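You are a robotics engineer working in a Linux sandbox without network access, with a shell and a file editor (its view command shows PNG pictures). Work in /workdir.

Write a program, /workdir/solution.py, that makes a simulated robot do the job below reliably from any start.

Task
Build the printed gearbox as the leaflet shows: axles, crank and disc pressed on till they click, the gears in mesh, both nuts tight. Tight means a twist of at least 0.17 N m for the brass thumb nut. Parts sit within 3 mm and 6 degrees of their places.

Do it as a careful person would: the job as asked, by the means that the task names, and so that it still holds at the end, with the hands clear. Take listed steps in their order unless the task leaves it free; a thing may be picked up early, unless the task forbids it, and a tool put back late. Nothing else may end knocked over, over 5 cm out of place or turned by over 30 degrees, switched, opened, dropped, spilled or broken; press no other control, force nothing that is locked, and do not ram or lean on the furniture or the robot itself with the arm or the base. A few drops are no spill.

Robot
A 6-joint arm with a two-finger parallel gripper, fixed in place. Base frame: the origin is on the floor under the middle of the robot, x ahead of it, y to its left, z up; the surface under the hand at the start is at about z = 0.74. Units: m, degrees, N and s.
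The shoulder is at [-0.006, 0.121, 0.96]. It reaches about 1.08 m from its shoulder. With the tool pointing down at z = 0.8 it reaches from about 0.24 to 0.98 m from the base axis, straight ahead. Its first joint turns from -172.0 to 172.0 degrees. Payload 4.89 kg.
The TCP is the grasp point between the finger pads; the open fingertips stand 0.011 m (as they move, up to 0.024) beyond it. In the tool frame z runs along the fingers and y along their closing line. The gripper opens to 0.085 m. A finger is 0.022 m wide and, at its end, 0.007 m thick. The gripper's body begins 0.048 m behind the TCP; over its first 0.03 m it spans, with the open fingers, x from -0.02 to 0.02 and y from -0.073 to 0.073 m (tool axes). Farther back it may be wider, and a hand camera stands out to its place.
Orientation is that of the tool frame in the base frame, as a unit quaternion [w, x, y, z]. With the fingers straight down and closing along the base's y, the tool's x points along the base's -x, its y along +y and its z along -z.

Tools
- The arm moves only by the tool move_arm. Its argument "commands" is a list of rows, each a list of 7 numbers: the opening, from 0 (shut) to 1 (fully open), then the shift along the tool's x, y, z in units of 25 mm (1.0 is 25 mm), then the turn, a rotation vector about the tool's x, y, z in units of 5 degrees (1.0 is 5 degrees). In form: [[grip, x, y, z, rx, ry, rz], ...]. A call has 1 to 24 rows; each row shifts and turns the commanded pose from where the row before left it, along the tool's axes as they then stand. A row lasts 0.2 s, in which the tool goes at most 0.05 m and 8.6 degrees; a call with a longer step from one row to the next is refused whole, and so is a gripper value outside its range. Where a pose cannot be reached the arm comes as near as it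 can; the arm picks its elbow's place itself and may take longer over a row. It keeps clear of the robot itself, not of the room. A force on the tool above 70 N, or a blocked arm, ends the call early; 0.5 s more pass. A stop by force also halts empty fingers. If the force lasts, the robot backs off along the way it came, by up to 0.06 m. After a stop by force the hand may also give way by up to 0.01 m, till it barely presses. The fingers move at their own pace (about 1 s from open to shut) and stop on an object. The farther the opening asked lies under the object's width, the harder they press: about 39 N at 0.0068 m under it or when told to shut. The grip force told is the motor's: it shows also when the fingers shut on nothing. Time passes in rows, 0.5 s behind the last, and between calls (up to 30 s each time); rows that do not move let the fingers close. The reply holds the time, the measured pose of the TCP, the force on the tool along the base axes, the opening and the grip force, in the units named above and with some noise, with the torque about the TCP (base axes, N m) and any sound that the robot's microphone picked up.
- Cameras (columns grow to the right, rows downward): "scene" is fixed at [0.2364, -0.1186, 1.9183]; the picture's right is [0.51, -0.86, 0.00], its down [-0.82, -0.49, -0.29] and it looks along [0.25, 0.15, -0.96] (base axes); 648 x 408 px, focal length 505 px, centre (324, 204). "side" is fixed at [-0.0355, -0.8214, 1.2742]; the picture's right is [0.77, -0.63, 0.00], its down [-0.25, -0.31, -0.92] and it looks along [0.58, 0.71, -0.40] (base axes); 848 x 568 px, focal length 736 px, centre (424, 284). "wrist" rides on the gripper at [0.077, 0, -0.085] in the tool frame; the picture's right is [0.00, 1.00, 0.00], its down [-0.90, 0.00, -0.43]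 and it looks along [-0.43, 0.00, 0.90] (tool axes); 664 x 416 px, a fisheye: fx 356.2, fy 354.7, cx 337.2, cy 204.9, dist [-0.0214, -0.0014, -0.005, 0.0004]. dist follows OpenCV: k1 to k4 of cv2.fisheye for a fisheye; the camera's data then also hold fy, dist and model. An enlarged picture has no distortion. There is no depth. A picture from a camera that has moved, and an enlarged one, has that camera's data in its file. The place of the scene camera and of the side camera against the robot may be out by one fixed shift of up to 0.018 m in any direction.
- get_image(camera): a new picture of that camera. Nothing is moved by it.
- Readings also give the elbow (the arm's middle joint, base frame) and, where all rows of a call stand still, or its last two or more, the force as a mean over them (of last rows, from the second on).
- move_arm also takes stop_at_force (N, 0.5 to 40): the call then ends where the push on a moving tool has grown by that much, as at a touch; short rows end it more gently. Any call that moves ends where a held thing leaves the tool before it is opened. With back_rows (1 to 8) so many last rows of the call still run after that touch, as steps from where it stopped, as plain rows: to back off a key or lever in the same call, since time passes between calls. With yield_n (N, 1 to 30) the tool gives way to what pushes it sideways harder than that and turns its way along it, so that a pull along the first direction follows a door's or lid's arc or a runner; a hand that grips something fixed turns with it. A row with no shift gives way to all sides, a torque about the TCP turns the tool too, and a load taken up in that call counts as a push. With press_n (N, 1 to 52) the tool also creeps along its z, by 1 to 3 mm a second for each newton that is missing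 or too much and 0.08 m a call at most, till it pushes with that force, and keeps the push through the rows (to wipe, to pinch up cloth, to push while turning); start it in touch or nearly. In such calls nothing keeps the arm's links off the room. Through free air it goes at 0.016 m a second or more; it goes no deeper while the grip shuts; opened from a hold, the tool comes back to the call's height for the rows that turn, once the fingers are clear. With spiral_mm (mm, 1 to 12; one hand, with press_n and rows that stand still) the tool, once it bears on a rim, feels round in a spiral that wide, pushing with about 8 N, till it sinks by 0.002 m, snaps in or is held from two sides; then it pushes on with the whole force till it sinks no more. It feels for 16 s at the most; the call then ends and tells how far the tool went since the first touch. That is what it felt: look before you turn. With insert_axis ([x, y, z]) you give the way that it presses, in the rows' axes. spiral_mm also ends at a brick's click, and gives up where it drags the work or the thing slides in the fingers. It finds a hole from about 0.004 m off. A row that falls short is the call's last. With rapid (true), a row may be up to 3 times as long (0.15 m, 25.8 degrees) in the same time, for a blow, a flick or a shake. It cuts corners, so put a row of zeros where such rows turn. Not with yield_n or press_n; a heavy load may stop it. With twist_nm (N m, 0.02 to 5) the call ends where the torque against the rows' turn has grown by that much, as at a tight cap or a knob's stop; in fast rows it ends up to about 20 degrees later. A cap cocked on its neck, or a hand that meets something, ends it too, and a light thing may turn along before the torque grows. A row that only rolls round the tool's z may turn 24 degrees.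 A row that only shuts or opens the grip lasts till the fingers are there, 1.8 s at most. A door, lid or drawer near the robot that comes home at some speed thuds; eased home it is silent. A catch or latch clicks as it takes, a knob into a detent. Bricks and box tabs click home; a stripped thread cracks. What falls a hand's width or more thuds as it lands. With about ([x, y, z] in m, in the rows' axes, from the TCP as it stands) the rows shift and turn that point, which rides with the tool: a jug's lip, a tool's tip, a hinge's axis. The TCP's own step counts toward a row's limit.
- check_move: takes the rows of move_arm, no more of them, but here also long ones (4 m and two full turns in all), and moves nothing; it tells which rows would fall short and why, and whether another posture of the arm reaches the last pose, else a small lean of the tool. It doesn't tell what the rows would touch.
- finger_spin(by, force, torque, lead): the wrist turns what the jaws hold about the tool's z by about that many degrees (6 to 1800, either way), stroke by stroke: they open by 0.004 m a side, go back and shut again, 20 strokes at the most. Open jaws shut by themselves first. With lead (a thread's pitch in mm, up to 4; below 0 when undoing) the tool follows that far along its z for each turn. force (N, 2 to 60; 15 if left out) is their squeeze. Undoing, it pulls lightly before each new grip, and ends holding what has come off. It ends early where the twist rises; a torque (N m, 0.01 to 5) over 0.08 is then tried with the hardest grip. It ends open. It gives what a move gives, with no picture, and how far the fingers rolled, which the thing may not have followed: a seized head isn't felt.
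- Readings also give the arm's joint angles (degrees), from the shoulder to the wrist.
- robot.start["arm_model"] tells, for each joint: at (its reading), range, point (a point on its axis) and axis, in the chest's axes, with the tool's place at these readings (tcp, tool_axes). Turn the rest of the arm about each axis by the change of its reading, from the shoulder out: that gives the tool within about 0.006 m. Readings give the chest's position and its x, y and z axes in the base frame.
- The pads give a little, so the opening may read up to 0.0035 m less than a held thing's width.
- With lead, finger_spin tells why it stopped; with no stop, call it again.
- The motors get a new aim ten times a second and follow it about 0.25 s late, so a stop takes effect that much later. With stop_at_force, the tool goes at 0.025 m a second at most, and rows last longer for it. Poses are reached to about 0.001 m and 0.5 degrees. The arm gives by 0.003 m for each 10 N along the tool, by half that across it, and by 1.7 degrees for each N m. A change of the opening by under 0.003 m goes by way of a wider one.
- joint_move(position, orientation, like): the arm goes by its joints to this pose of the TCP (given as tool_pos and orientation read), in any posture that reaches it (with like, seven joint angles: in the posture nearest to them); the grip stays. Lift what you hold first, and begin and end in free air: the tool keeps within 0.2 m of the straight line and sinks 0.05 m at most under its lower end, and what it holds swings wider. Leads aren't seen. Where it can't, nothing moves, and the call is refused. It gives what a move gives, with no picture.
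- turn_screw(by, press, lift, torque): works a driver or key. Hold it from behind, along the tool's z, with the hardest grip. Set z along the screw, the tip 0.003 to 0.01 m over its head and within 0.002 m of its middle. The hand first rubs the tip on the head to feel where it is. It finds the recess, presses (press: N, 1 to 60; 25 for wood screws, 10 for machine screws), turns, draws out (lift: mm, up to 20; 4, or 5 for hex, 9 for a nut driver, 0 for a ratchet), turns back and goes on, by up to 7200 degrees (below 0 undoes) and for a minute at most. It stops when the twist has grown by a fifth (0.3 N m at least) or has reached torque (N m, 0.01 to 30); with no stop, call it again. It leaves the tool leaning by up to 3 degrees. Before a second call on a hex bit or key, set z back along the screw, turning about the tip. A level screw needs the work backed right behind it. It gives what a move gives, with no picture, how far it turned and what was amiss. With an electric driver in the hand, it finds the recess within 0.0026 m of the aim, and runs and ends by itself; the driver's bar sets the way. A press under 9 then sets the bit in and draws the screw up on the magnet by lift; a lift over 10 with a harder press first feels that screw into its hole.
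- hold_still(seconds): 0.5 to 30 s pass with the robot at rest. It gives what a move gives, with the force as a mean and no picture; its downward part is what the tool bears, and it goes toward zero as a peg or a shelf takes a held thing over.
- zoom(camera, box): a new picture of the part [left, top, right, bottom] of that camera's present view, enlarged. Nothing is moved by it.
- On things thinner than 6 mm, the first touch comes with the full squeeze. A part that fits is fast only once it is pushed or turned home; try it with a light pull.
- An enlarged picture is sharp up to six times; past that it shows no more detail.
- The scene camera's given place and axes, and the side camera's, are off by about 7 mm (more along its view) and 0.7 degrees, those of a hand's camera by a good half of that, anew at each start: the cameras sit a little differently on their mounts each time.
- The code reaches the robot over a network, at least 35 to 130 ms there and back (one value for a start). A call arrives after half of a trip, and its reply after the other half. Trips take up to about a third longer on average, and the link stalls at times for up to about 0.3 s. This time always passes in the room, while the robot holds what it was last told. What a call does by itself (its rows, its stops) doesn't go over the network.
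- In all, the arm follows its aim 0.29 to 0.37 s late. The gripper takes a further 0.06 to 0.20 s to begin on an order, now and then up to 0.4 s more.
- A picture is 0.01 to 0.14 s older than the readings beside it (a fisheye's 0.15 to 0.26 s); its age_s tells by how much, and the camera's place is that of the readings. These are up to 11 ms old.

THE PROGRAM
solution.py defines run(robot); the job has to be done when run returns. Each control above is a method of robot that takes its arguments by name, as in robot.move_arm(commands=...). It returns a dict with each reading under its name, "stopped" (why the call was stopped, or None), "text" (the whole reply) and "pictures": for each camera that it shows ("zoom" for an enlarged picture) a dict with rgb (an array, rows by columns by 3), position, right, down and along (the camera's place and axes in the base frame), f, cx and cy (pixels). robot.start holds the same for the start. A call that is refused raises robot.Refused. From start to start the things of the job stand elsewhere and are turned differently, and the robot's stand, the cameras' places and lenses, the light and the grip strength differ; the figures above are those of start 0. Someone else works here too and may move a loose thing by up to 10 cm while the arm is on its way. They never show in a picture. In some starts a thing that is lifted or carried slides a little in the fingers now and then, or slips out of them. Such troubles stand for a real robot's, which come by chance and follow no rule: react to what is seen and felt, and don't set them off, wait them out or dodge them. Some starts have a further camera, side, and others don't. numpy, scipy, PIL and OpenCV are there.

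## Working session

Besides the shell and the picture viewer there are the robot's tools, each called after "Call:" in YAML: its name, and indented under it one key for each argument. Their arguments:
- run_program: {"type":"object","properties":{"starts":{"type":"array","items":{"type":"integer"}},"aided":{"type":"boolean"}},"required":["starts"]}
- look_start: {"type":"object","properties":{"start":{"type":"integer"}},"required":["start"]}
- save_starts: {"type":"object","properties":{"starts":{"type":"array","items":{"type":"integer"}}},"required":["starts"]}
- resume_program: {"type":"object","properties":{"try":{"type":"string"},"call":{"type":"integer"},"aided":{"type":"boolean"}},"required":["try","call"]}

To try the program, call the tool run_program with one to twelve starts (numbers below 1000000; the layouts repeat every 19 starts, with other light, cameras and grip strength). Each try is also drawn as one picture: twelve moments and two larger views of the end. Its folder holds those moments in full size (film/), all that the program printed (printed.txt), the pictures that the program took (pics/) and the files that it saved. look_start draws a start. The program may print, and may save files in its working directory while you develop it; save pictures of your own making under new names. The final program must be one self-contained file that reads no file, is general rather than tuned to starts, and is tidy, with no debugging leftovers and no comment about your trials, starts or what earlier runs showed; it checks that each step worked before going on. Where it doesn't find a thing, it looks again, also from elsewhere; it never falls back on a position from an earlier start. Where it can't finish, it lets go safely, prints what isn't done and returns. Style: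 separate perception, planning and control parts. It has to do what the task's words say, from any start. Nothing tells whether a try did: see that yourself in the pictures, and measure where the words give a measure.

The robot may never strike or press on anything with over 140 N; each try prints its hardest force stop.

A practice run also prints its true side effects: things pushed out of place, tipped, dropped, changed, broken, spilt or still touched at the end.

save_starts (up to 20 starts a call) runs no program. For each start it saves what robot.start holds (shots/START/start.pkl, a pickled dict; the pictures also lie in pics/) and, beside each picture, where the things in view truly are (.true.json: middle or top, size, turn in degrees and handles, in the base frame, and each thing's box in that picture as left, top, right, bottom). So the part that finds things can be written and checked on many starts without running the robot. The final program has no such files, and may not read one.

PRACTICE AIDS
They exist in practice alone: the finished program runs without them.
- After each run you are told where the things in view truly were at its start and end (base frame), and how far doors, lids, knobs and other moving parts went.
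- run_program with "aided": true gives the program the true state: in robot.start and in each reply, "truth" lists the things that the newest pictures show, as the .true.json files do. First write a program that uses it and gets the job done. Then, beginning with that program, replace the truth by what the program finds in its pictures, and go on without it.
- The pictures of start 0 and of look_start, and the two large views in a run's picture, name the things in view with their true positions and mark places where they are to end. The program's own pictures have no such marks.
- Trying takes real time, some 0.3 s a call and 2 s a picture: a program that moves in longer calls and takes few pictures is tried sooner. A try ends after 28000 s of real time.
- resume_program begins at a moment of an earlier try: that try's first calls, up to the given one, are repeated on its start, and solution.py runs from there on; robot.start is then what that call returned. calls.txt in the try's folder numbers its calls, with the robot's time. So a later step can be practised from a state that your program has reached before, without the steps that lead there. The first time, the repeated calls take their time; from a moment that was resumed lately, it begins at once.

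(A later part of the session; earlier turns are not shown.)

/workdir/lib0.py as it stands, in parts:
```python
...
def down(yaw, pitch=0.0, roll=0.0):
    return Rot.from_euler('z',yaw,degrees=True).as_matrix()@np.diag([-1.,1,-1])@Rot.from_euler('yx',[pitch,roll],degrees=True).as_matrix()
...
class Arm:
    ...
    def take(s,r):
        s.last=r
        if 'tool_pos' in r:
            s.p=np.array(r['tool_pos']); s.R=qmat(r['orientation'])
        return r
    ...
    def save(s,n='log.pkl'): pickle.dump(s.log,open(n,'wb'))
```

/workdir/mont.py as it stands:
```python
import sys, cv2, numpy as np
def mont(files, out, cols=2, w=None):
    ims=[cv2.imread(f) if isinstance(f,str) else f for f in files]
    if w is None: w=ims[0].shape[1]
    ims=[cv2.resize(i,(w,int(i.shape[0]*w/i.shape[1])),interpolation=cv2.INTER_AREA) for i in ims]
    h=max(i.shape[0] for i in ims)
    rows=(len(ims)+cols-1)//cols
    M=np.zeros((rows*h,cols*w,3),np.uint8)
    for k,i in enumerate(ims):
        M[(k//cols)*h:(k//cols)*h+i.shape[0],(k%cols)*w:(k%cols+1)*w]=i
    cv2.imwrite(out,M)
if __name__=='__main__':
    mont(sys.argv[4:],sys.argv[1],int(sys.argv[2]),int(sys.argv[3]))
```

Call:
run_program:
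  starts: [0]

```text
start 0: the program ran to its end; ended at 30 s after 31 calls; force stops 0; side effects: none; picture: runs/003_start0/film.png
truly, at the start (base frame, m): gearbox base middle [0.403, -0.026, 0.785], turned 21.0 degrees; short spacer middle [0.369, 0.182, 0.744], turned 33.0 degrees; medium spacer middle [0.342, 0.268, 0.749], turned -43.0 degrees; long spacer middle [0.703, 0.104, 0.753], turned 81.0 degrees; medium spacer middle [0.425, 0.09, 0.749], turned 151.0 degrees; short spacer middle [0.526, 0.104, 0.744], turned -123.0 degrees; orange tall pinion middle [0.689, 0.014, 0.773], turned 88.0 degrees; blue double gear middle [0.674, -0.499, 0.749], turned 120.0 degrees; green double gear middle [0.692, -0.065, 0.749], turned -59.0 degrees; red output gear middle [0.587, -0.27, 0.765], turned -106.0 degrees; bridge bar middle [0.695, -0.274, 0.762], turned -88.0 degrees; bridge pillar middle [0.654, 0.487, 0.763], turned 56.0 degrees; bridge pillar middle [0.57, 0.525, 0.763], turned -86.0 degrees; steel axle middle [0.666, 0.395, 0.781], turned -90.0 degrees; steel axle middle [0.666, 0.335, 0.781], turned -90.0 degrees; steel axle middle [0.666, 0.275, 0.781], turned -90.0 degrees
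truly, at the end (base frame, m): gearbox base middle [0.403, -0.026, 0.785], turned 21.0 degrees; short spacer middle [0.369, 0.182, 0.744], turned 33.0 degrees; medium spacer middle [0.342, 0.268, 0.749], turned -43.0 degrees; long spacer middle [0.703, 0.104, 0.753], turned 81.0 degrees; medium spacer middle [0.425, 0.09, 0.749], turned 151.0 degrees; short spacer middle [0.526, 0.104, 0.744], turned -123.0 degrees; orange tall pinion middle [0.689, 0.014, 0.773], turned 88.0 degrees; blue double gear middle [0.674, -0.499, 0.749], turned 120.0 degrees; green double gear middle [0.692, -0.065, 0.749], turned -59.0 degrees; red output gear middle [0.587, -0.27, 0.765], turned -106.0 degrees; bridge bar middle [0.695, -0.274, 0.762], turned -88.0 degrees; bridge pillar middle [0.654, 0.487, 0.763], turned 56.0 degrees; bridge pillar middle [0.57, 0.525, 0.763], turned -86.0 degrees; steel axle middle [0.666, 0.395, 0.781], turned -90.0 degrees; steel axle middle [0.666, 0.335, 0.781], turned -90.0 degrees; steel axle middle [0.666, 0.275, 0.781], turned -90.0 degrees
 , 0.428 ]), 'along': array([ 0.3998,  0.1528, -0.9038]), 'f': 768.9, 'cx': 337.9, 'cy': 411.5, 'age_s': 0.226, 'rgb': (664, 664, 3)}
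go [ 0.403 -0.026  0.96 ] err mm [ 1.  -1.4  0. ] deg [-0.32 -0.18  0.2 ] F [0.0, -0.1, -0.5] gap 0.0851 0.1 t 4.1 None [] 0.9
go [ 0.403 -0.026  0.96 ] err mm [-0.9 -0.1 -1.2] deg [0.09 0.13 0.32] F [0.0, 0.6, 0.5] gap 0.0851 0.1 t 5.2 None [] 1.1
[-27.3, -19.4, 0.0, 133.5, 113.9, 90.0, -48.6] [ 0.07718822  0.00106571 -0.08337472]
go [ 0.403 -0.026  0.88 ] err mm [1.8 0.2 0.3] deg [ 0.04 -0.23 -0.15] F [-0.4, 0.4, 0.2] gap 0.0851 0.0 t 6.8 None [] 1.1
go [ 0.403 -0.026  0.88 ] err mm [-0.3  0.1  0. ] deg [ 0.04 -0.23 -0.15] F [0.2, -1.1, 0.4] gap 0.0851 0.1 t 8.1 None [] 1.0
[-27.4, -11.1, 0.0, 141.8, 130.8, 89.9, -48.2] [ 0.07722969  0.00111532 -0.08370514]
go [ 0.403 -0.026  0.88 ] err mm [-2.4 -1.1 -0.5] deg [-0.09  0.06  0.03] F [0.3, 0.2, -0.4] gap 0.0851 0.0 t 11.7 None [] 2.9
go [ 0.403 -0.026  0.88 ] err mm [ 0.2  0.8 -0.8] deg [ 0.06  0.09 -0.06] F [0.0, 0.3, -0.1] gap 0.0851 0.1 t 12.8 None [] 1.7
[-27.1, -10.7, 0.0, 141.5, 130.7, 90.0, -138.0] [ 0.07588005  0.00037635 -0.08382473]
go [ 0.403 -0.026  0.96 ] err mm [ 0.8 -0.6  0. ] deg [-0.09  0.06 -0.06] F [0.1, 1.0, 0.9] gap 0.0851 0.1 t 14.4 None [] 1.5
go [ 0.403 -0.026  0.96 ] err mm [ 0.7 -0.5  1.1] deg [ 0.06  0.09 -0.06] F [-0.3, -0.8, -0.3] gap 0.0851 0.0 t 15.6 None [] 1.2
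[-27.2, -19.3, 0.0, 133.1, 113.6, 90.0, -138.2] [ 0.07576489  0.00011797 -0.08372484]
go [ 0.403 -0.026  0.96 ] err mm [ 0.  -0.8  0. ] deg [-0.09  0.06  0.19] F [-0.1, -0.2, 0.4] gap 0.0851 0.1 t 21.5 None [] 4.8
go [ 0.403 -0.026  0.96 ] err mm [-0.1 -0.8  0. ] deg [-0.09  0.06  0.19] F [-0.5, -1.2, 1.2] gap 0.0851 0.0 t 22.7 None [] 1.6
[-27.3, -19.4, 0.0, 133.3, 113.8, 90.2, 41.5] [ 0.07778998 -0.00018985 -0.08368777]
go [ 0.403 -0.026  0.88 ] err mm [ 2.5  2.9 -0.3] deg [ 0.19 -0.13 -0.22] F [-1.6, -0.4, -0.6] gap 0.0851 0.0 t 24.3 None [] 1.6
go [ 0.403 -0.026  0.88 ] err mm [-1.2 -1.2 -0.2] deg [0.04 0.25 0.1 ] F [-1.2, 0.6, -0.2] gap 0.0851 0.1 t 25.5 None [] 1.1
[-27.5, -10.9, 0.0, 141.6, 130.4, 90.1, 41.4] [ 0.07751227 -0.0001847  -0.08353223]
go [ 0.403 -0.026  0.91 ] err mm [-1.4 -0.3  1.5] deg [-0.07 -0.15 -0.12] F [0.1, 0.2, 0.1] gap 0.0851 0.0 t 28.5 None [] 2.5
go [ 0.403 -0.026  0.91 ] err mm [-0.5  0.4 -0.7] deg [-0.07 -0.15 -0.12] F [-0.4, 0.0, -0.6] gap 0.0851 0.0 t 29.7 None [] 1.7
[-27.3, -14.9, 0.0, 138.9, 124.2, 90.0, 112.8] [ 0.07682169 -0.0008401  -0.08391045]
```

```bash
cd /workdir; ls runs; d=$(ls -d runs/* | tail -1); ls $d; cat $d/printed.txt; cat $d/calls.txt | cut -c1-200 | head
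```

```text
002_start0
003_start0
calls.txt
film
film.png
log.pkl
pics
printed.txt
solution.py
go [ 0.403 -0.026  0.96 ] err mm [0.  2.8 1.2] deg [ 0.2   0.15 -0.15] F [-0.3, -0.5, 1.5] gap 0.0851 0.1 t 2.6 None [] 2.2
time: 2.6
tool_pos: [0.403, -0.0232, 0.9612]
orientation: [-0.001, -0.181, 0.984, 0.002]
ft_force: [-0.3, -0.5, 1.5]
moment: [-0.01, -0.02, -0.02]
finger_gap: 0.0851
finger_force: 0.1
joint angles: [-26.8, -19.5, 0.0, 133.1, 113.4, 90.0, -47.6]
elbow: [-0.0642, 0.0738, 1.3615]
joints allow a turn about the tool's z of: [220.0, -120.0]
chest position: [0.0, 0.0, 0.9601]
chest axes: [[1.0, -0.0001, 0.0], [0.0001, 1.0, 0.0], [0.0, 0.0, 1.0]]
taken dict_keys(['stopped', 'text', 'taken', 'pictures'])
2.16 times; it has an f, cx and cy of its own {'position': array([ 0.3308, -0.0498,  1.0453]), 'right': array([-0.3536,  0.9354,  0.0017]), 'down': array([0.8456, 0.319 , 0.428 ]), 'along': array([ 0.3998,  0.1528, -0.9038]), 'f': 768.9, 'cx': 337.9, 'cy': 411.5, 'age_s': 0.226, 'rgb': (664, 664, 3)}
go [ 0.403 -0.026  0.96 ] err mm [ 1.  -1.4  0. ] deg [-0.32 -0.18  0.2 ] F [0.0, -0.1, -0.5] gap 0.0851 0.1 t 4.1 None [] 0.9
go [ 0.403 -0.026  0.96 ] err mm [-0.9 -0.1 -1.2] deg [0.09 0.13 0.32] F [0.0, 0.6, 0.5] gap 0.0851 0.1 t 5.2 None [] 1.1
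[-27.3, -19.4, 0.0, 133.5, 113.9, 90.0, -48.6] [ 0.07718822  0.00106571 -0.08337472]
go [ 0.403 -0.026  0.88 ] err mm [1.8 0.2 0.3] deg [ 0.04 -0.23 -0.15] F [-0.4, 0.4, 0.2] gap 0.0851 0.0 t 6.8 None [] 1.1
go [ 0.403 -0.026  0.88 ] err mm [-0.3  0.1  0. ] deg [ 0.04 -0.23 -0.15] F [0.2, -1.1, 0.4] gap 0.0851 0.1 t 8.1 None [] 1.0
[-27.4, -11.1, 0.0, 141.8, 130.8, 89.9, -48.2] [ 0.07722969  0.00111532 -0.08370514]
go [ 0.403 -0.026  0.88 ] err mm [-2.4 -1.1 -0.5] deg [-0.09  0.06  0.03] F [0.3, 0.2, -0.4] gap 0.0851 0.0 t 11.7 None [] 2.9
go [ 0.403 -0.026  0.88 ] err mm [ 0.2  0.8 -0.8] deg [ 0.06  0.09 -0.06] F [0.0, 0.3, -0.1] gap 0.0851 0.1 t 12.8 None [] 1.7
[-27.1, -10.7, 0.0, 141.5, 130.7, 90.0, -138.0] [ 0.07588005  0.00037635 -0.08382473]
go [ 0.403 -0.026  0.96 ] err mm [ 0.8 -0.6  0. ] deg [-0.09  0.06 -0.06] F [0.1, 1.0, 0.9] gap 0.0851 0.1 t 14.4 None [] 1.5
go [ 0.403 -0.026  0.96 ] err mm [ 0.7 -0.5  1.1] deg [ 0.06  0.09 -0.06] F [-0.3, -0.8, -0.3] gap 0.0851 0.0 t 15.6 None [] 1.2
[-27.2, -19.3, 0.0, 133.1, 113.6, 90.0, -138.2] [ 0.07576489  0.00011797 -0.08372484]
go [ 0.403 -0.026  0.96 ] err mm [ 0.  -0.8  0. ] deg [-0.09  0.06  0.19] F [-0.1, -0.2, 0.4] gap 0.0851 0.1 t 21.5 None [] 4.8
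go [ 0.403 -0.026  0.96 ] err mm [-0.1 -0.8  0. ] deg [-0.09  0.06  0.19] F [-0.5, -1.2, 1.2] gap 0.0851 0.0 t 22.7 None [] 1.6
[-27.3, -19.4, 0.0, 133.3, 113.8, 90.2, 41.5] [ 0.07778998 -0.00018985 -0.08368777]
go [ 0.403 -0.026  0.88 ] err mm [ 2.5  2.9 -0.3] deg [ 0.19 -0.13 -0.22] F [-1.6, -0.4, -0.6] gap 0.0851 0.0 t 24.3 None [] 1.6
go [ 0.403 -0.026  0.88 ] err mm [-1.2 -1.2 -0.2] deg [0.04 0.25 0.1 ] F [-1.2, 0.6, -0.2] gap 0.0851 0.1 t 25.5 None [] 1.1
[-27.5, -10.9, 0.0, 141.6, 130.4, 90.1, 41.4] [ 0.07751227 -0.0001847  -0.08353223]
go [ 0.403 -0.026  0.91 ] err mm [-1.4 -0.3  1.5] deg [-0.07 -0.15 -0.12] F [0.1, 0.2, 0.1] gap 0.0851 0.0 t 28.5 None [] 2.5
go [ 0.403 -0.026  0.91 ] err mm [-0.5  0.4 -0.7] deg [-0.07 -0.15 -0.12] F [-0.4, 0.0, -0.6] gap 0.0851 0.0 t 29.7 None [] 1.7
[-27.3, -14.9, 0.0, 138.9, 124.2, 90.0, 112.8] [ 0.07682169 -0.0008401  -0.08391045]
1 2.6 s move_arm
2 2.7 s get_image
3 2.9 s zoom
4 4.1 s move_arm
5 5.2 s move_arm
6 5.3 s get_image
7 5.4 s zoom
8 6.8 s move_arm
9 8.1 s move_arm
10 8.2 s get_image
```

```bash
cd /workdir && ls runs/003_start0/pics | grep png; python3 mont.py v/a.png 2 664 runs/003_start0/pics/0{03,05,07,09}_wrist.png  runs/003_start0/pics/0{06,08}_zoom.png
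```

```text
000_scene.png
000_side.png
000_wrist.png
002_wrist.png
003_zoom.png
007_wrist.png
008_zoom.png
011_wrist.png
012_zoom.png
016_wrist.png
017_zoom.png
020_wrist.png
021_zoom.png
025_wrist.png
026_zoom.png
029_wrist.png
030_zoom.png
034_wrist.png
035_zoom.png[ WARN:0@0.020] global loadsave.cpp:275 findDecoder imread_('runs/003_start0/pics/003_wrist.png'): can't open/read file: check file path/integrity
[ WARN:0@0.020] global loadsave.cpp:275 findDecoder imread_('runs/003_start0/pics/005_wrist.png'): can't open/read file: check file path/integrity
[ WARN:0@0.075] global loadsave.cpp:275 findDecoder imread_('runs/003_start0/pics/009_wrist.png'): can't open/read file: check file path/integrity
[ WARN:0@0.075] global loadsave.cpp:275 findDecoder imread_('runs/003_start0/pics/006_zoom.png'): can't open/read file: check file path/integrity
Traceback (most recent call last):
  File "/workdir/mont.py", line 13, in <module>
    mont(sys.argv[4:],sys.argv[1],int(sys.argv[2]),int(sys.argv[3]))
    ~~~~^^^^^^^^^^^^^^^^^^^^^^^^^^^^^^^^^^^^^^^^^^^^^^^^^^^^^^^^^^^^
  File "/workdir/mont.py", line 5, in mont
    ims=[cv2.resize(i,(w,int(i.shape[0]*w/i.shape[1])),interpolation=cv2.INTER_AREA) for i in ims]
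                             ^^^^^^^
AttributeError: 'NoneType' object has no attribute 'shape'
```

View /workdir/v/a.png

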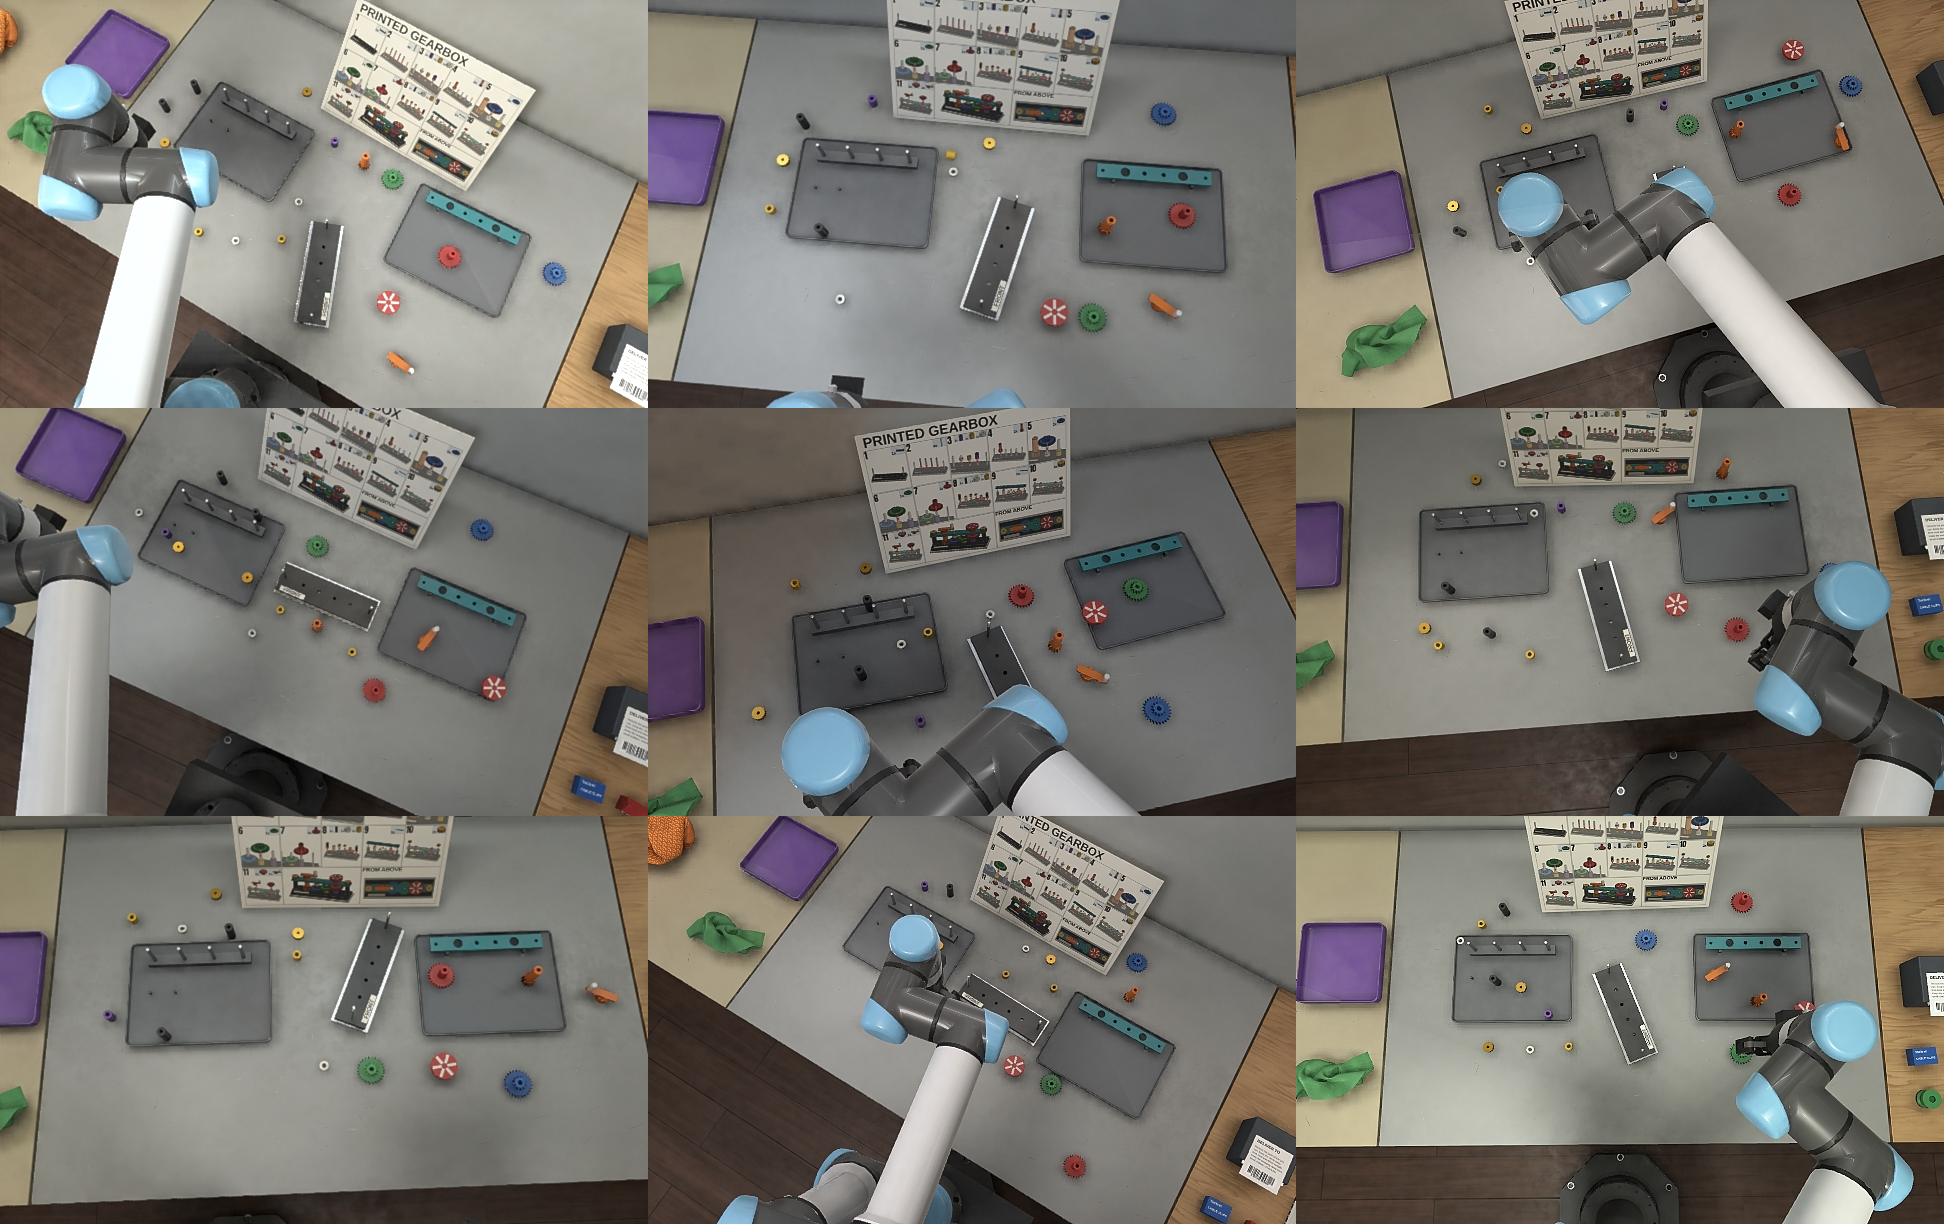

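```bash
cd /workdir && python3 mont.py v/c.png 2 664 runs/003_start0/pics/0{07,11}_wrist.png  runs/003_start0/pics/0{12,17}_zoom.png
```

```text
(no output)
```

View /workdir/v/c.png

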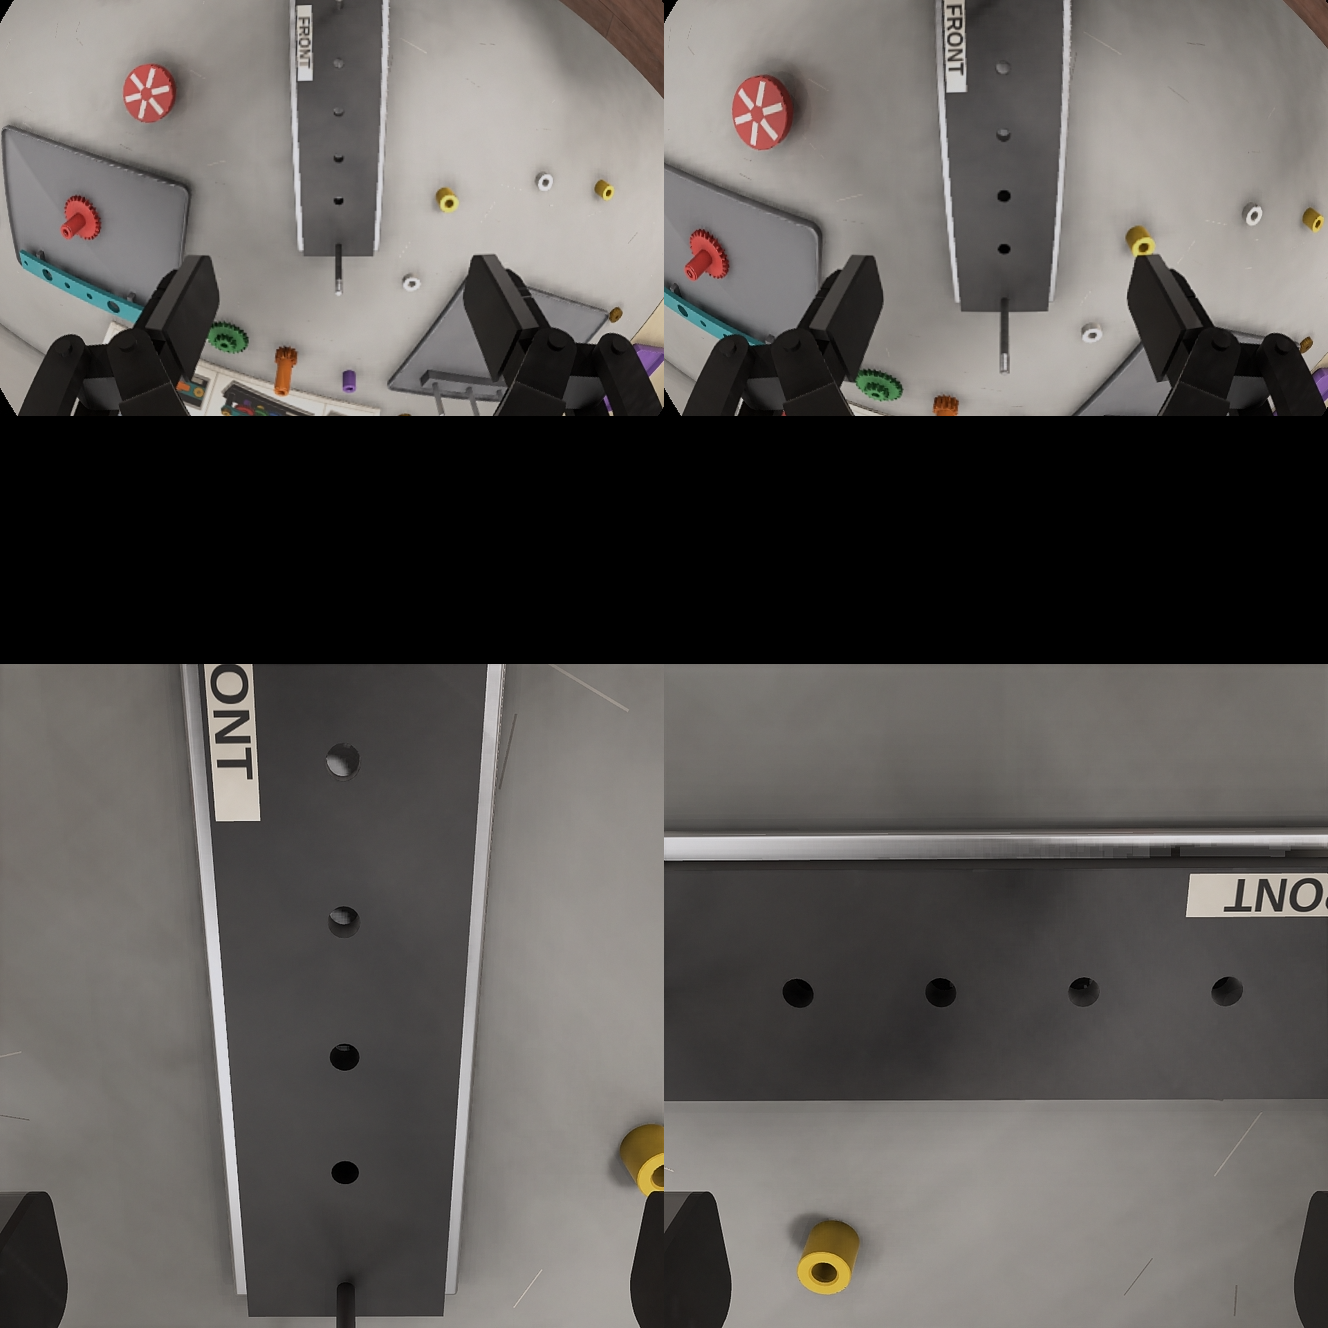

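```bash
cd /workdir && cat > vis0.py <<'EOF'
import numpy as np, cv2
from scipy.spatial.transform import Rotation as Rot
from scipy.optimize import least_squares
from scipy.ndimage import map_coordinates
class View:
    def __init__(s,p,cal=None):
        s.rgb=p['rgb']; s.C0=np.array(p['position'],float)
        A=np.array([p['right'],p['down'],p['along']],float); u,_,vt=np.linalg.svd(A); s.A0=u@vt
        s.fx=p['f']; s.fy=p.get('fy',p['f']); s.cx=p['cx']; s.cy=p['cy']; s.dist=p.get('dist')
        s.img=cv2.GaussianBlur(s.rgb.astype(np.float32),(0,0),0.8)
        s.set(np.zeros(6) if cal is None else cal)
    def set(s,cal):
        s.C=s.C0+s.A0.T@cal[:3]; s.A=Rot.from_rotvec(cal[3:6]).as_matrix()@s.A0
        s.k=1+(cal[6] if len(cal)>6 else 0)
    def project(s,P):
        q=(np.asarray(P)-s.C)@s.A.T
        x=q[...,0]/q[...,2]; y=q[...,1]/q[...,2]
        if s.dist is not None:
            r=np.hypot(q[...,0],q[...,1])+1e-12; t=np.arctan2(r,q[...,2]); k=s.dist
            d=t*(1+k[0]*t**2+k[1]*t**4+k[2]*t**6+k[3]*t**8)/r; x=q[...,0]*d;y=q[...,1]*d
        return np.stack([s.fx*x*s.k+s.cx,s.fy*y*s.k+s.cy],-1)
    def sample(s,uv):
        return cv2.remap(s.img,uv[...,0].astype(np.float32),uv[...,1].astype(np.float32),cv2.INTER_LINEAR,borderMode=cv2.BORDER_REPLICATE)
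    def ortho(s,c,half,res,yaw=0):
        n=int(2*half/res); g=(np.arange(n)-n/2+.5)*res
        X,Y=np.meshgrid(g,-g); a=np.radians(yaw)
        P=np.stack([c[0]+X*np.cos(a)-Y*np.sin(a),c[1]+X*np.sin(a)+Y*np.cos(a),np.full_like(X,c[2])],-1)
        uv=s.project(P).astype(np.float32)
        return cv2.remap(s.rgb,uv[...,0],uv[...,1],cv2.INTER_CUBIC)
def search(v,P,T,reach):
    uv=v.project(P); t=v.project(P+T*1e-4)-uv; t/=np.linalg.norm(t,axis=1)[:,None]; n=np.stack([-t[:,1],t[:,0]],1)
    k=np.arange(-reach-1,reach+1.01,0.5)
    S=v.sample(uv[:,None]+n[:,None]*k[None,:,None])
    g=np.linalg.norm(S[:,2:]-S[:,:-2],axis=2); k=k[1:-1]
    i=np.clip(g.argmax(1),1,len(k)-2); r=np.arange(len(i))
    a,b,c=g[r,i-1],g[r,i],g[r,i+1]
    off=k[i]+0.5*np.clip(0.5*(a-c)/np.minimum(a-2*b+c,-1e-6),-1,1)
    h,w=v.rgb.shape[:2]
    ok=(uv[:,0]>reach+2)&(uv[:,0]<w-reach-3)&(uv[:,1]>reach+2)&(uv[:,1]<h-reach-3)&(b>4)
    return uv+n*off[:,None],n,ok,b
EOF
cat > t3.py <<'EOF'
import pickle
from vis0 import *
from mont import mont
L=pickle.load(open('runs/003_start0/log.pkl','rb'))
Z=[p for p in L if 'dist' not in p]
V=[View(p) for p in Z]
ims=[v.ortho([0.403,-0.026,0.76],0.13,0.0004,21)[200:450,:,::-1] for v in V]
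mont(ims,'v/c.png',2)
for p,v in zip(Z,V):
    print(np.round(v.A0@p['R'],4).tolist())
EOF
python3 t3.py
```

```text
[[-0.0023, 1.0, 0.0009], [-0.9031, -0.0016, -0.4295], [-0.4295, -0.0018, 0.9031]]
[[-0.0023, 1.0, 0.0006], [-0.903, -0.0018, -0.4297], [-0.4297, -0.0015, 0.903]]
[[-0.0014, 1.0, -0.0004], [-0.9031, -0.0015, -0.4294], [-0.4294, -0.0002, 0.9031]]
[[-0.0018, 1.0, -0.0006], [-0.9033, -0.0019, -0.429], [-0.429, -0.0002, 0.9033]]
[[-0.0002, 1.0, 0.0012], [-0.9021, 0.0003, -0.4314], [-0.4314, -0.0011, 0.9021]]
[[-0.0013, 1.0, -0.0014], [-0.9022, -0.0018, -0.4313], [-0.4313, 0.0007, 0.9022]]
[[-0.0003, 1.0, 0.0002], [-0.9027, -0.0002, -0.4303], [-0.4303, -0.0003, 0.9027]]
```

View /workdir/v/c.png

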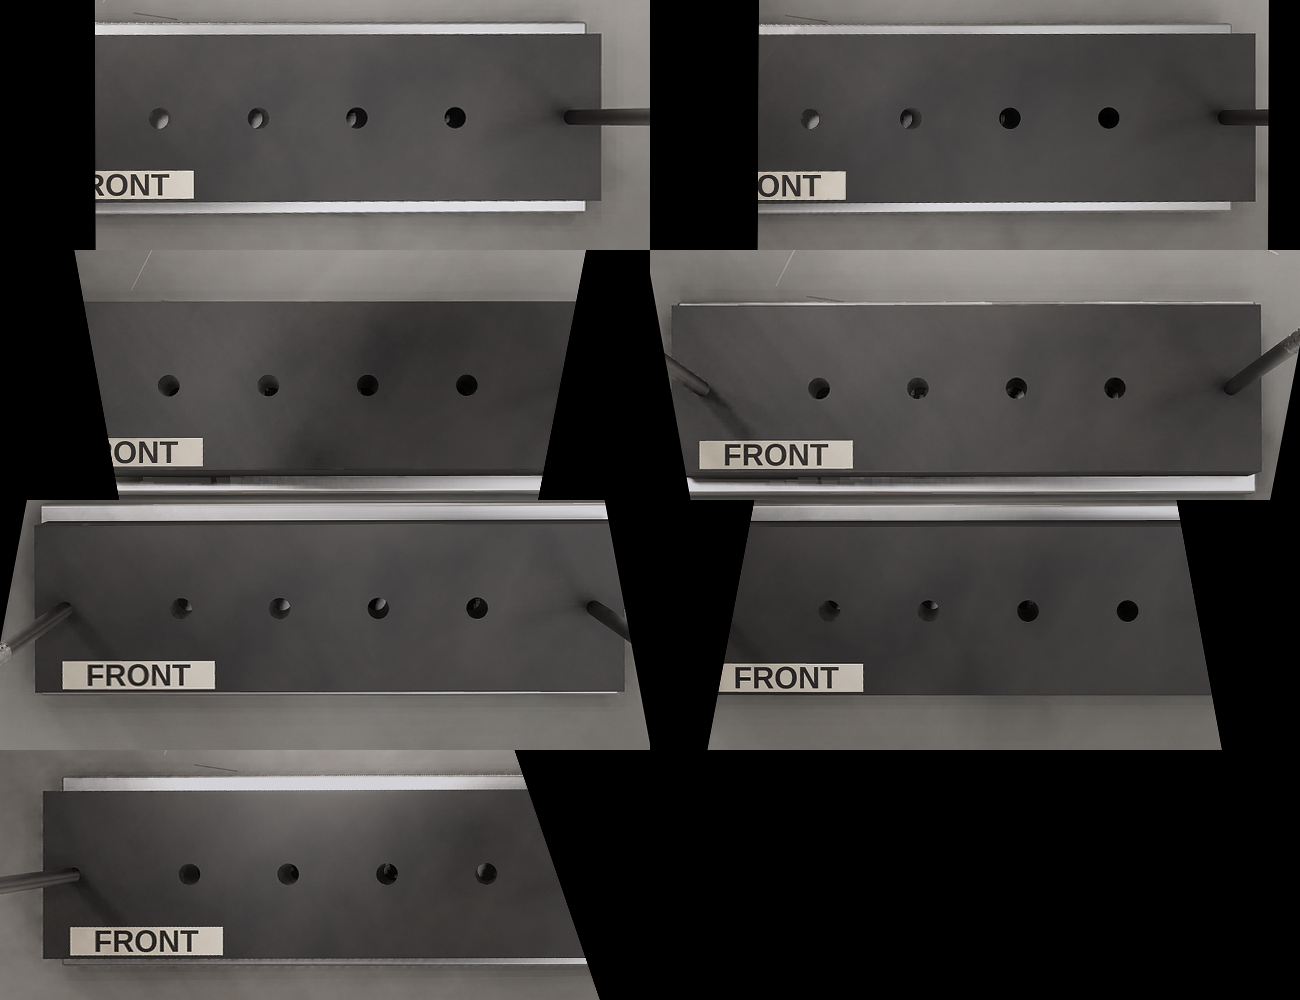

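```bash
cd /workdir && cat > t4.py <<'EOF'
import pickle,sys
from vis0 import *
L=pickle.load(open('runs/003_start0/log.pkl','rb'))
Z=[p for p in L if 'dist' not in p]
V=[View(p) for p in Z]
def model(d):
    pitch,r,hl,hw,x0,x1,y0,y1=d
    P=[];T=[];K=[]
    a=np.linspace(0,2*np.pi,40,endpoint=False)
    for i in range(4):
        P.append(np.stack([(i-1.5)*pitch+r*np.cos(a),r*np.sin(a),0*a],1));T.append(np.stack([-np.sin(a),np.cos(a),0*a],1));K+=[0]*40
    def line(A,B,n,k):
        t=np.linspace(.05,.95,n)[:,None];A=np.array([*A,0]);B=np.array([*B,0])
        P.append(A+(B-A)*t);T.append(np.tile((B-A)/np.linalg.norm(B-A),(n,1)));K.extend([k]*n)
    line((-hl,hw),(hl,hw),60,1);line((-hl,-hw),(hl,-hw),60,2);line((hl,-hw),(hl,hw),30,3);line((-hl,-hw),(-hl,hw),30,4)
    line((x0,y0),(x1,y0),30,5);line((x0,y1),(x1,y1),30,5);line((x0,y0),(x0,y1),10,5);line((x1,y0),(x1,y1),10,5)
    return np.vstack(P),np.vstack(T),np.array(K)
def world(x):
    P,T,K=model(x[11:]);R=Rot.from_euler('z',x[3]).as_matrix()
    return P@R.T+x[:3],T@R.T,K
x=np.r_[0.403,-0.026,0.76,np.radians(21),np.zeros(7),0.039,0.0042,0.117,0.0335,-0.106,-0.045,-0.032,-0.021]
x[4:7]=[-0.001,0.003,0]
for it,reach in enumerate((14,10,6,4,3,2,2)):
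    P,T,K=world(x);obs=[]
    for v in V:
        v.set(x[4:11]); uv,n,ok,b=search(v,P,T,reach)
        R=Rot.from_euler('z',x[3]).as_matrix(); c=R.T@(v.C-x[:3])
        for k,bad in ((1,c[1]>0.03),(2,c[1]<-0.03),(3,c[0]>0.115),(4,c[0]<-0.115)):
            if bad: ok&=K!=k
        obs.append((uv,n,ok))
    def res(x):
        P,T,K=world(x);o=[]
        for v,(uv,n,ok) in zip(V,obs):
            v.set(x[4:11]);o.append(((v.project(P)-uv)*n).sum(1)[ok])
        return np.concatenate(o+[x[4:7]/0.004,x[7:10]/0.007,x[10:11]/float(sys.argv[1])])
    s=least_squares(res,x,loss='cauchy',f_scale=max(0.3,reach/5),x_scale=0.001);x=s.x
    print(reach,np.median(abs(s.fun)).round(3),np.round(x[:3],5),np.degrees(x[3]).round(2),'t',np.round(x[4:7]*1000,2),'r',np.degrees(x[7:10]).round(3),x[10].round(5),np.round(x[11:]*1000,2))
P,T,K=world(x)
for v,(uv,n,ok) in zip(V,obs):
    v.set(x[4:11]);r=((v.project(P)-uv)*n).sum(1)
    m=ok&(abs(r)<1.5);d=np.linalg.lstsq(n[m],r[m],rcond=None)[0]
    print(d.round(2),np.std(r[m]-n[m]@d).round(2),m.sum(),ok.sum())
EOF
python3 t4.py 1e-6; python3 t4.py 0.01
```

```text
14 0.781 [ 0.40206 -0.02564  0.76654] 21.29 t [-1.45  5.26  1.86] r [0.362 0.105 0.28 ] -0.0 [  38.65    3.66  115.58   32.76 -104.74  -44.8   -31.58  -20.86]
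10 0.289 [ 0.40202 -0.02569  0.76779] 24.43 t [-5.19  6.03  0.58] r [ 0.382 -1.213  3.083] -0.0 [  38.77    4.12  115.75   32.85 -104.92  -44.87  -31.57  -20.72]
6 0.241 [ 0.40204 -0.0257   0.76966] 25.93 t [-6.98  6.98 -1.28] r [ 0.393 -1.841  4.414] -0.0 [  38.79    4.15  115.86   32.91 -105.05  -44.93  -31.58  -20.61]
4 0.229 [ 0.40206 -0.02571  0.76948] 26.07 t [-7.15  6.9  -1.15] r [ 0.398 -1.897  4.531] -0.0 [  38.79    4.16  115.87   32.93 -105.07  -44.95  -31.55  -20.56]
3 0.219 [ 0.40206 -0.02571  0.76993] 26.14 t [-7.23  7.1  -1.58] r [ 0.4   -1.926  4.592] -0.0 [  38.79    4.16  115.89   32.93 -105.08  -44.96  -31.55  -20.52]
2 0.21 [ 0.40206 -0.02571  0.77267] 26.74 t [-7.96  8.41 -4.03] r [ 0.389 -2.184  5.131] -0.0 [  38.8     4.17  115.89   32.94 -105.08  -44.96  -31.55  -20.51]
2 0.211 [ 0.40206 -0.02571  0.77302] 26.74 t [-7.97  8.57 -4.37] r [ 0.388 -2.184  5.131] -0.0 [  38.8     4.17  115.9    32.94 -105.09  -44.96  -31.55  -20.51]
[0.18 0.14] 0.25 326 342
[0.03 0.22] 0.24 313 334
[ 0.34 -0.41] 0.23 257 258
[-0.07 -0.05] 0.24 328 338
[-0.   -0.01] 0.3 313 340
[-0.17  0.22] 0.28 267 280
[-0.22 -0.12] 0.23 353 376
14 0.779 [ 0.40206 -0.02564  0.76656] 21.28 t [-1.44  5.24  2.04] r [0.369 0.109 0.273] -0.001 [  38.65    3.66  115.62   32.76 -104.77  -44.81  -31.58  -20.86]
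10 0.284 [ 0.40202 -0.02569  0.76744] 24.33 t [-5.06  5.83  1.13] r [ 0.392 -1.168  2.992] -0.00123 [  38.78    4.12  115.79   32.86 -104.95  -44.87  -31.57  -20.71]
6 0.24 [ 0.40205 -0.0257   0.76931] 25.79 t [-6.82  6.8  -0.86] r [ 0.398 -1.782  4.292] -0.00058 [  38.8     4.15  115.88   32.91 -105.07  -44.93  -31.58  -20.61]
4 0.226 [ 0.40206 -0.02571  0.76945] 25.96 t [-7.01  6.85 -0.96] r [ 0.404 -1.85   4.433] -0.00077 [  38.79    4.16  115.89   32.93 -105.08  -44.95  -31.55  -20.56]
3 0.216 [ 0.40206 -0.02571  0.76982] 26.08 t [-7.16  7.04 -1.36] r [ 0.404 -1.902  4.541] -0.00062 [  38.8     4.16  115.91   32.94 -105.09  -44.96  -31.55  -20.52]
2 0.211 [ 0.40206 -0.02572  0.77198] 26.62 t [-7.82  8.07 -3.28] r [ 0.397 -2.132  5.02 ] -0.00076 [  38.8     4.17  115.93   32.94 -105.1   -44.97  -31.56  -20.51]
2 0.206 [ 0.40206 -0.02571  0.77275] 26.74 t [-7.96  8.43 -3.97] r [ 0.397 -2.185  5.132] -0.00085 [  38.81    4.17  115.94   32.95 -105.12  -44.97  -31.56  -20.51]
[0.18 0.15] 0.26 327 342
[0.03 0.21] 0.24 313 334
[ 0.34 -0.41] 0.23 257 258
[-0.07 -0.05] 0.24 327 339
[-0. -0.] 0.29 313 340
[-0.18  0.22] 0.28 267 279
[-0.22 -0.13] 0.24 353 376
```

```bash
cd /workdir && cat > t5.py <<'EOF'
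import pickle, numpy as np
st=pickle.load(open('shots/0/start.pkl','rb')); p=st['pictures']['scene']
def bp(u,v,z):
    d=p['along']+p['right']*(u-p['cx'])/p['f']+p['down']*(v-p['cy'])/p['f']
    return p['position']+d*(z-p['position'][2])/d[2]
for n,u,v,z in (('med',282,240,.755),('green',392,178,.755),('disc',388,302,.77),('crank',398,361,.765),('nut',165,143,.75),('nut',307,92,.75)): print(n,bp(u,v,z).round(4))
EOF
python3 t5.py
cat > e2.py <<'EOF'
MOUNT=np.array([0.0768,0,-0.0836])
def run(robot):
    a=Arm(robot); T=robot.start['truth']; t0=time.time()
    base=[t for t in T if t['name']=='gearbox base'][0]
    bar=[t for t in T if t['name']=='bridge bar'][0]
    tyaw=bar['yaw']+90
    B=np.array([*base['centre'][:2],0.764])
    cp,cR=a.p.copy(),a.R.copy()
    def go(p,R,still=1,step=0.045):
        nonlocal cp,cR
        rows=a.rows(cp,cR,np.array(p),R,a.grip,step)+[[a.grip,0,0,0,0,0,0]]*still
        while rows:
            r=a.take(robot.move_arm(commands=rows[:24])); rows=rows[24:]
            if r['stopped']: print('STOP',r['stopped'])
        cp,cR=np.array(p),R
        return r
    def err(tag):
        print(tag,np.round((a.p-cp)*1000,2),np.round(np.degrees(Rot.from_matrix(a.R@cR.T).as_rotvec()),2),a.last['time'])
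    def pic(tag,box=None,cam='wrist'):
        p=a.pic(box,cam); p['tag']=tag; p['cp']=cp; p['cR']=cR
        if cam=='wrist': print('   ',tag,'cam-cmd',np.round((p['position']-cp-cR@MOUNT)*1000,2),'cam-read',np.round((p['position']-a.p-cR@MOUNT)*1000,2))
    def aim(P,R,d):
        ax=R@np.array([-0.25,0,0.968])
        return np.array(P)-ax*d-R@MOUNT
    y0=np.degrees(np.arctan2(B[1],B[0]))
    for k,(yaw,pi,ro) in enumerate(((0,0,0),(80,15,20),(150,0,0),(-80,15,-20),(0,30,0),(0,-15,0))):
        R=down(y0+yaw,pi,ro)
        go(aim(B,R,0.27),R,0); err('arrive')
        for i in range(3 if k<3 else 1):
            a.take(robot.hold_still(seconds=0.5)); err('  hold')
        pic('cal',[150,0,525,290])
    items=[(t['name'],t['centre'],t['foot_top_z'][1]) for t in T if t['name']!='gearbox base']
    if abs(B[0]-0.403)<0.002:
        items+=[('disc',[0.388,-0.19],.77),('crank',[0.283,-0.275],.77),('nut',[0.50,0.475],.75),('nut',[0.77,0.225],.75)]
    seen=set()
    for n,c,top in sorted(items,key=lambda i:i[1][1]):
        if n in seen and n not in('nut','bridge pillar','short spacer'): continue
        seen.add(n)
        for yaw,d in ((0,0.27),(70,0.2)):
            R=down(tyaw+yaw); P=[c[0],c[1],top]
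            ax=R@np.array([-0.43,0,0.903]); p=np.array(P)-ax*d-R@MOUNT; p[2]=max(p[2],0.87)
            go(p,R,2); err(n)
            pic(n,[150,0,525,290] if (n=='bridge bar' or (n=='steel axle' and yaw==0)) else [247,115,427,295])
    a.save(); print(time.time()-t0)
EOF
cat lib0.py e2.py > solution.py
```

```text
med [0.4155 0.1033 0.755 ]
green [ 0.6849 -0.0456  0.755 ]
disc [ 0.4142 -0.1801  0.77  ]
crank [ 0.3145 -0.2601  0.765 ]
nut [0.4772 0.4899 0.75  ]
nut [0.7827 0.2578 0.75  ]
```

```bash
cd /workdir && sed -i "s/items+=\[.*/items+=[('disc',[0.422,-0.197],.77),('crank',[0.323,-0.277],.77),('nut',[0.486,0.475],.75),('nut',[0.79,0.24],.75)]/" e2.py && cat lib0.py e2.py > solution.py
```

```text
(no output)
```

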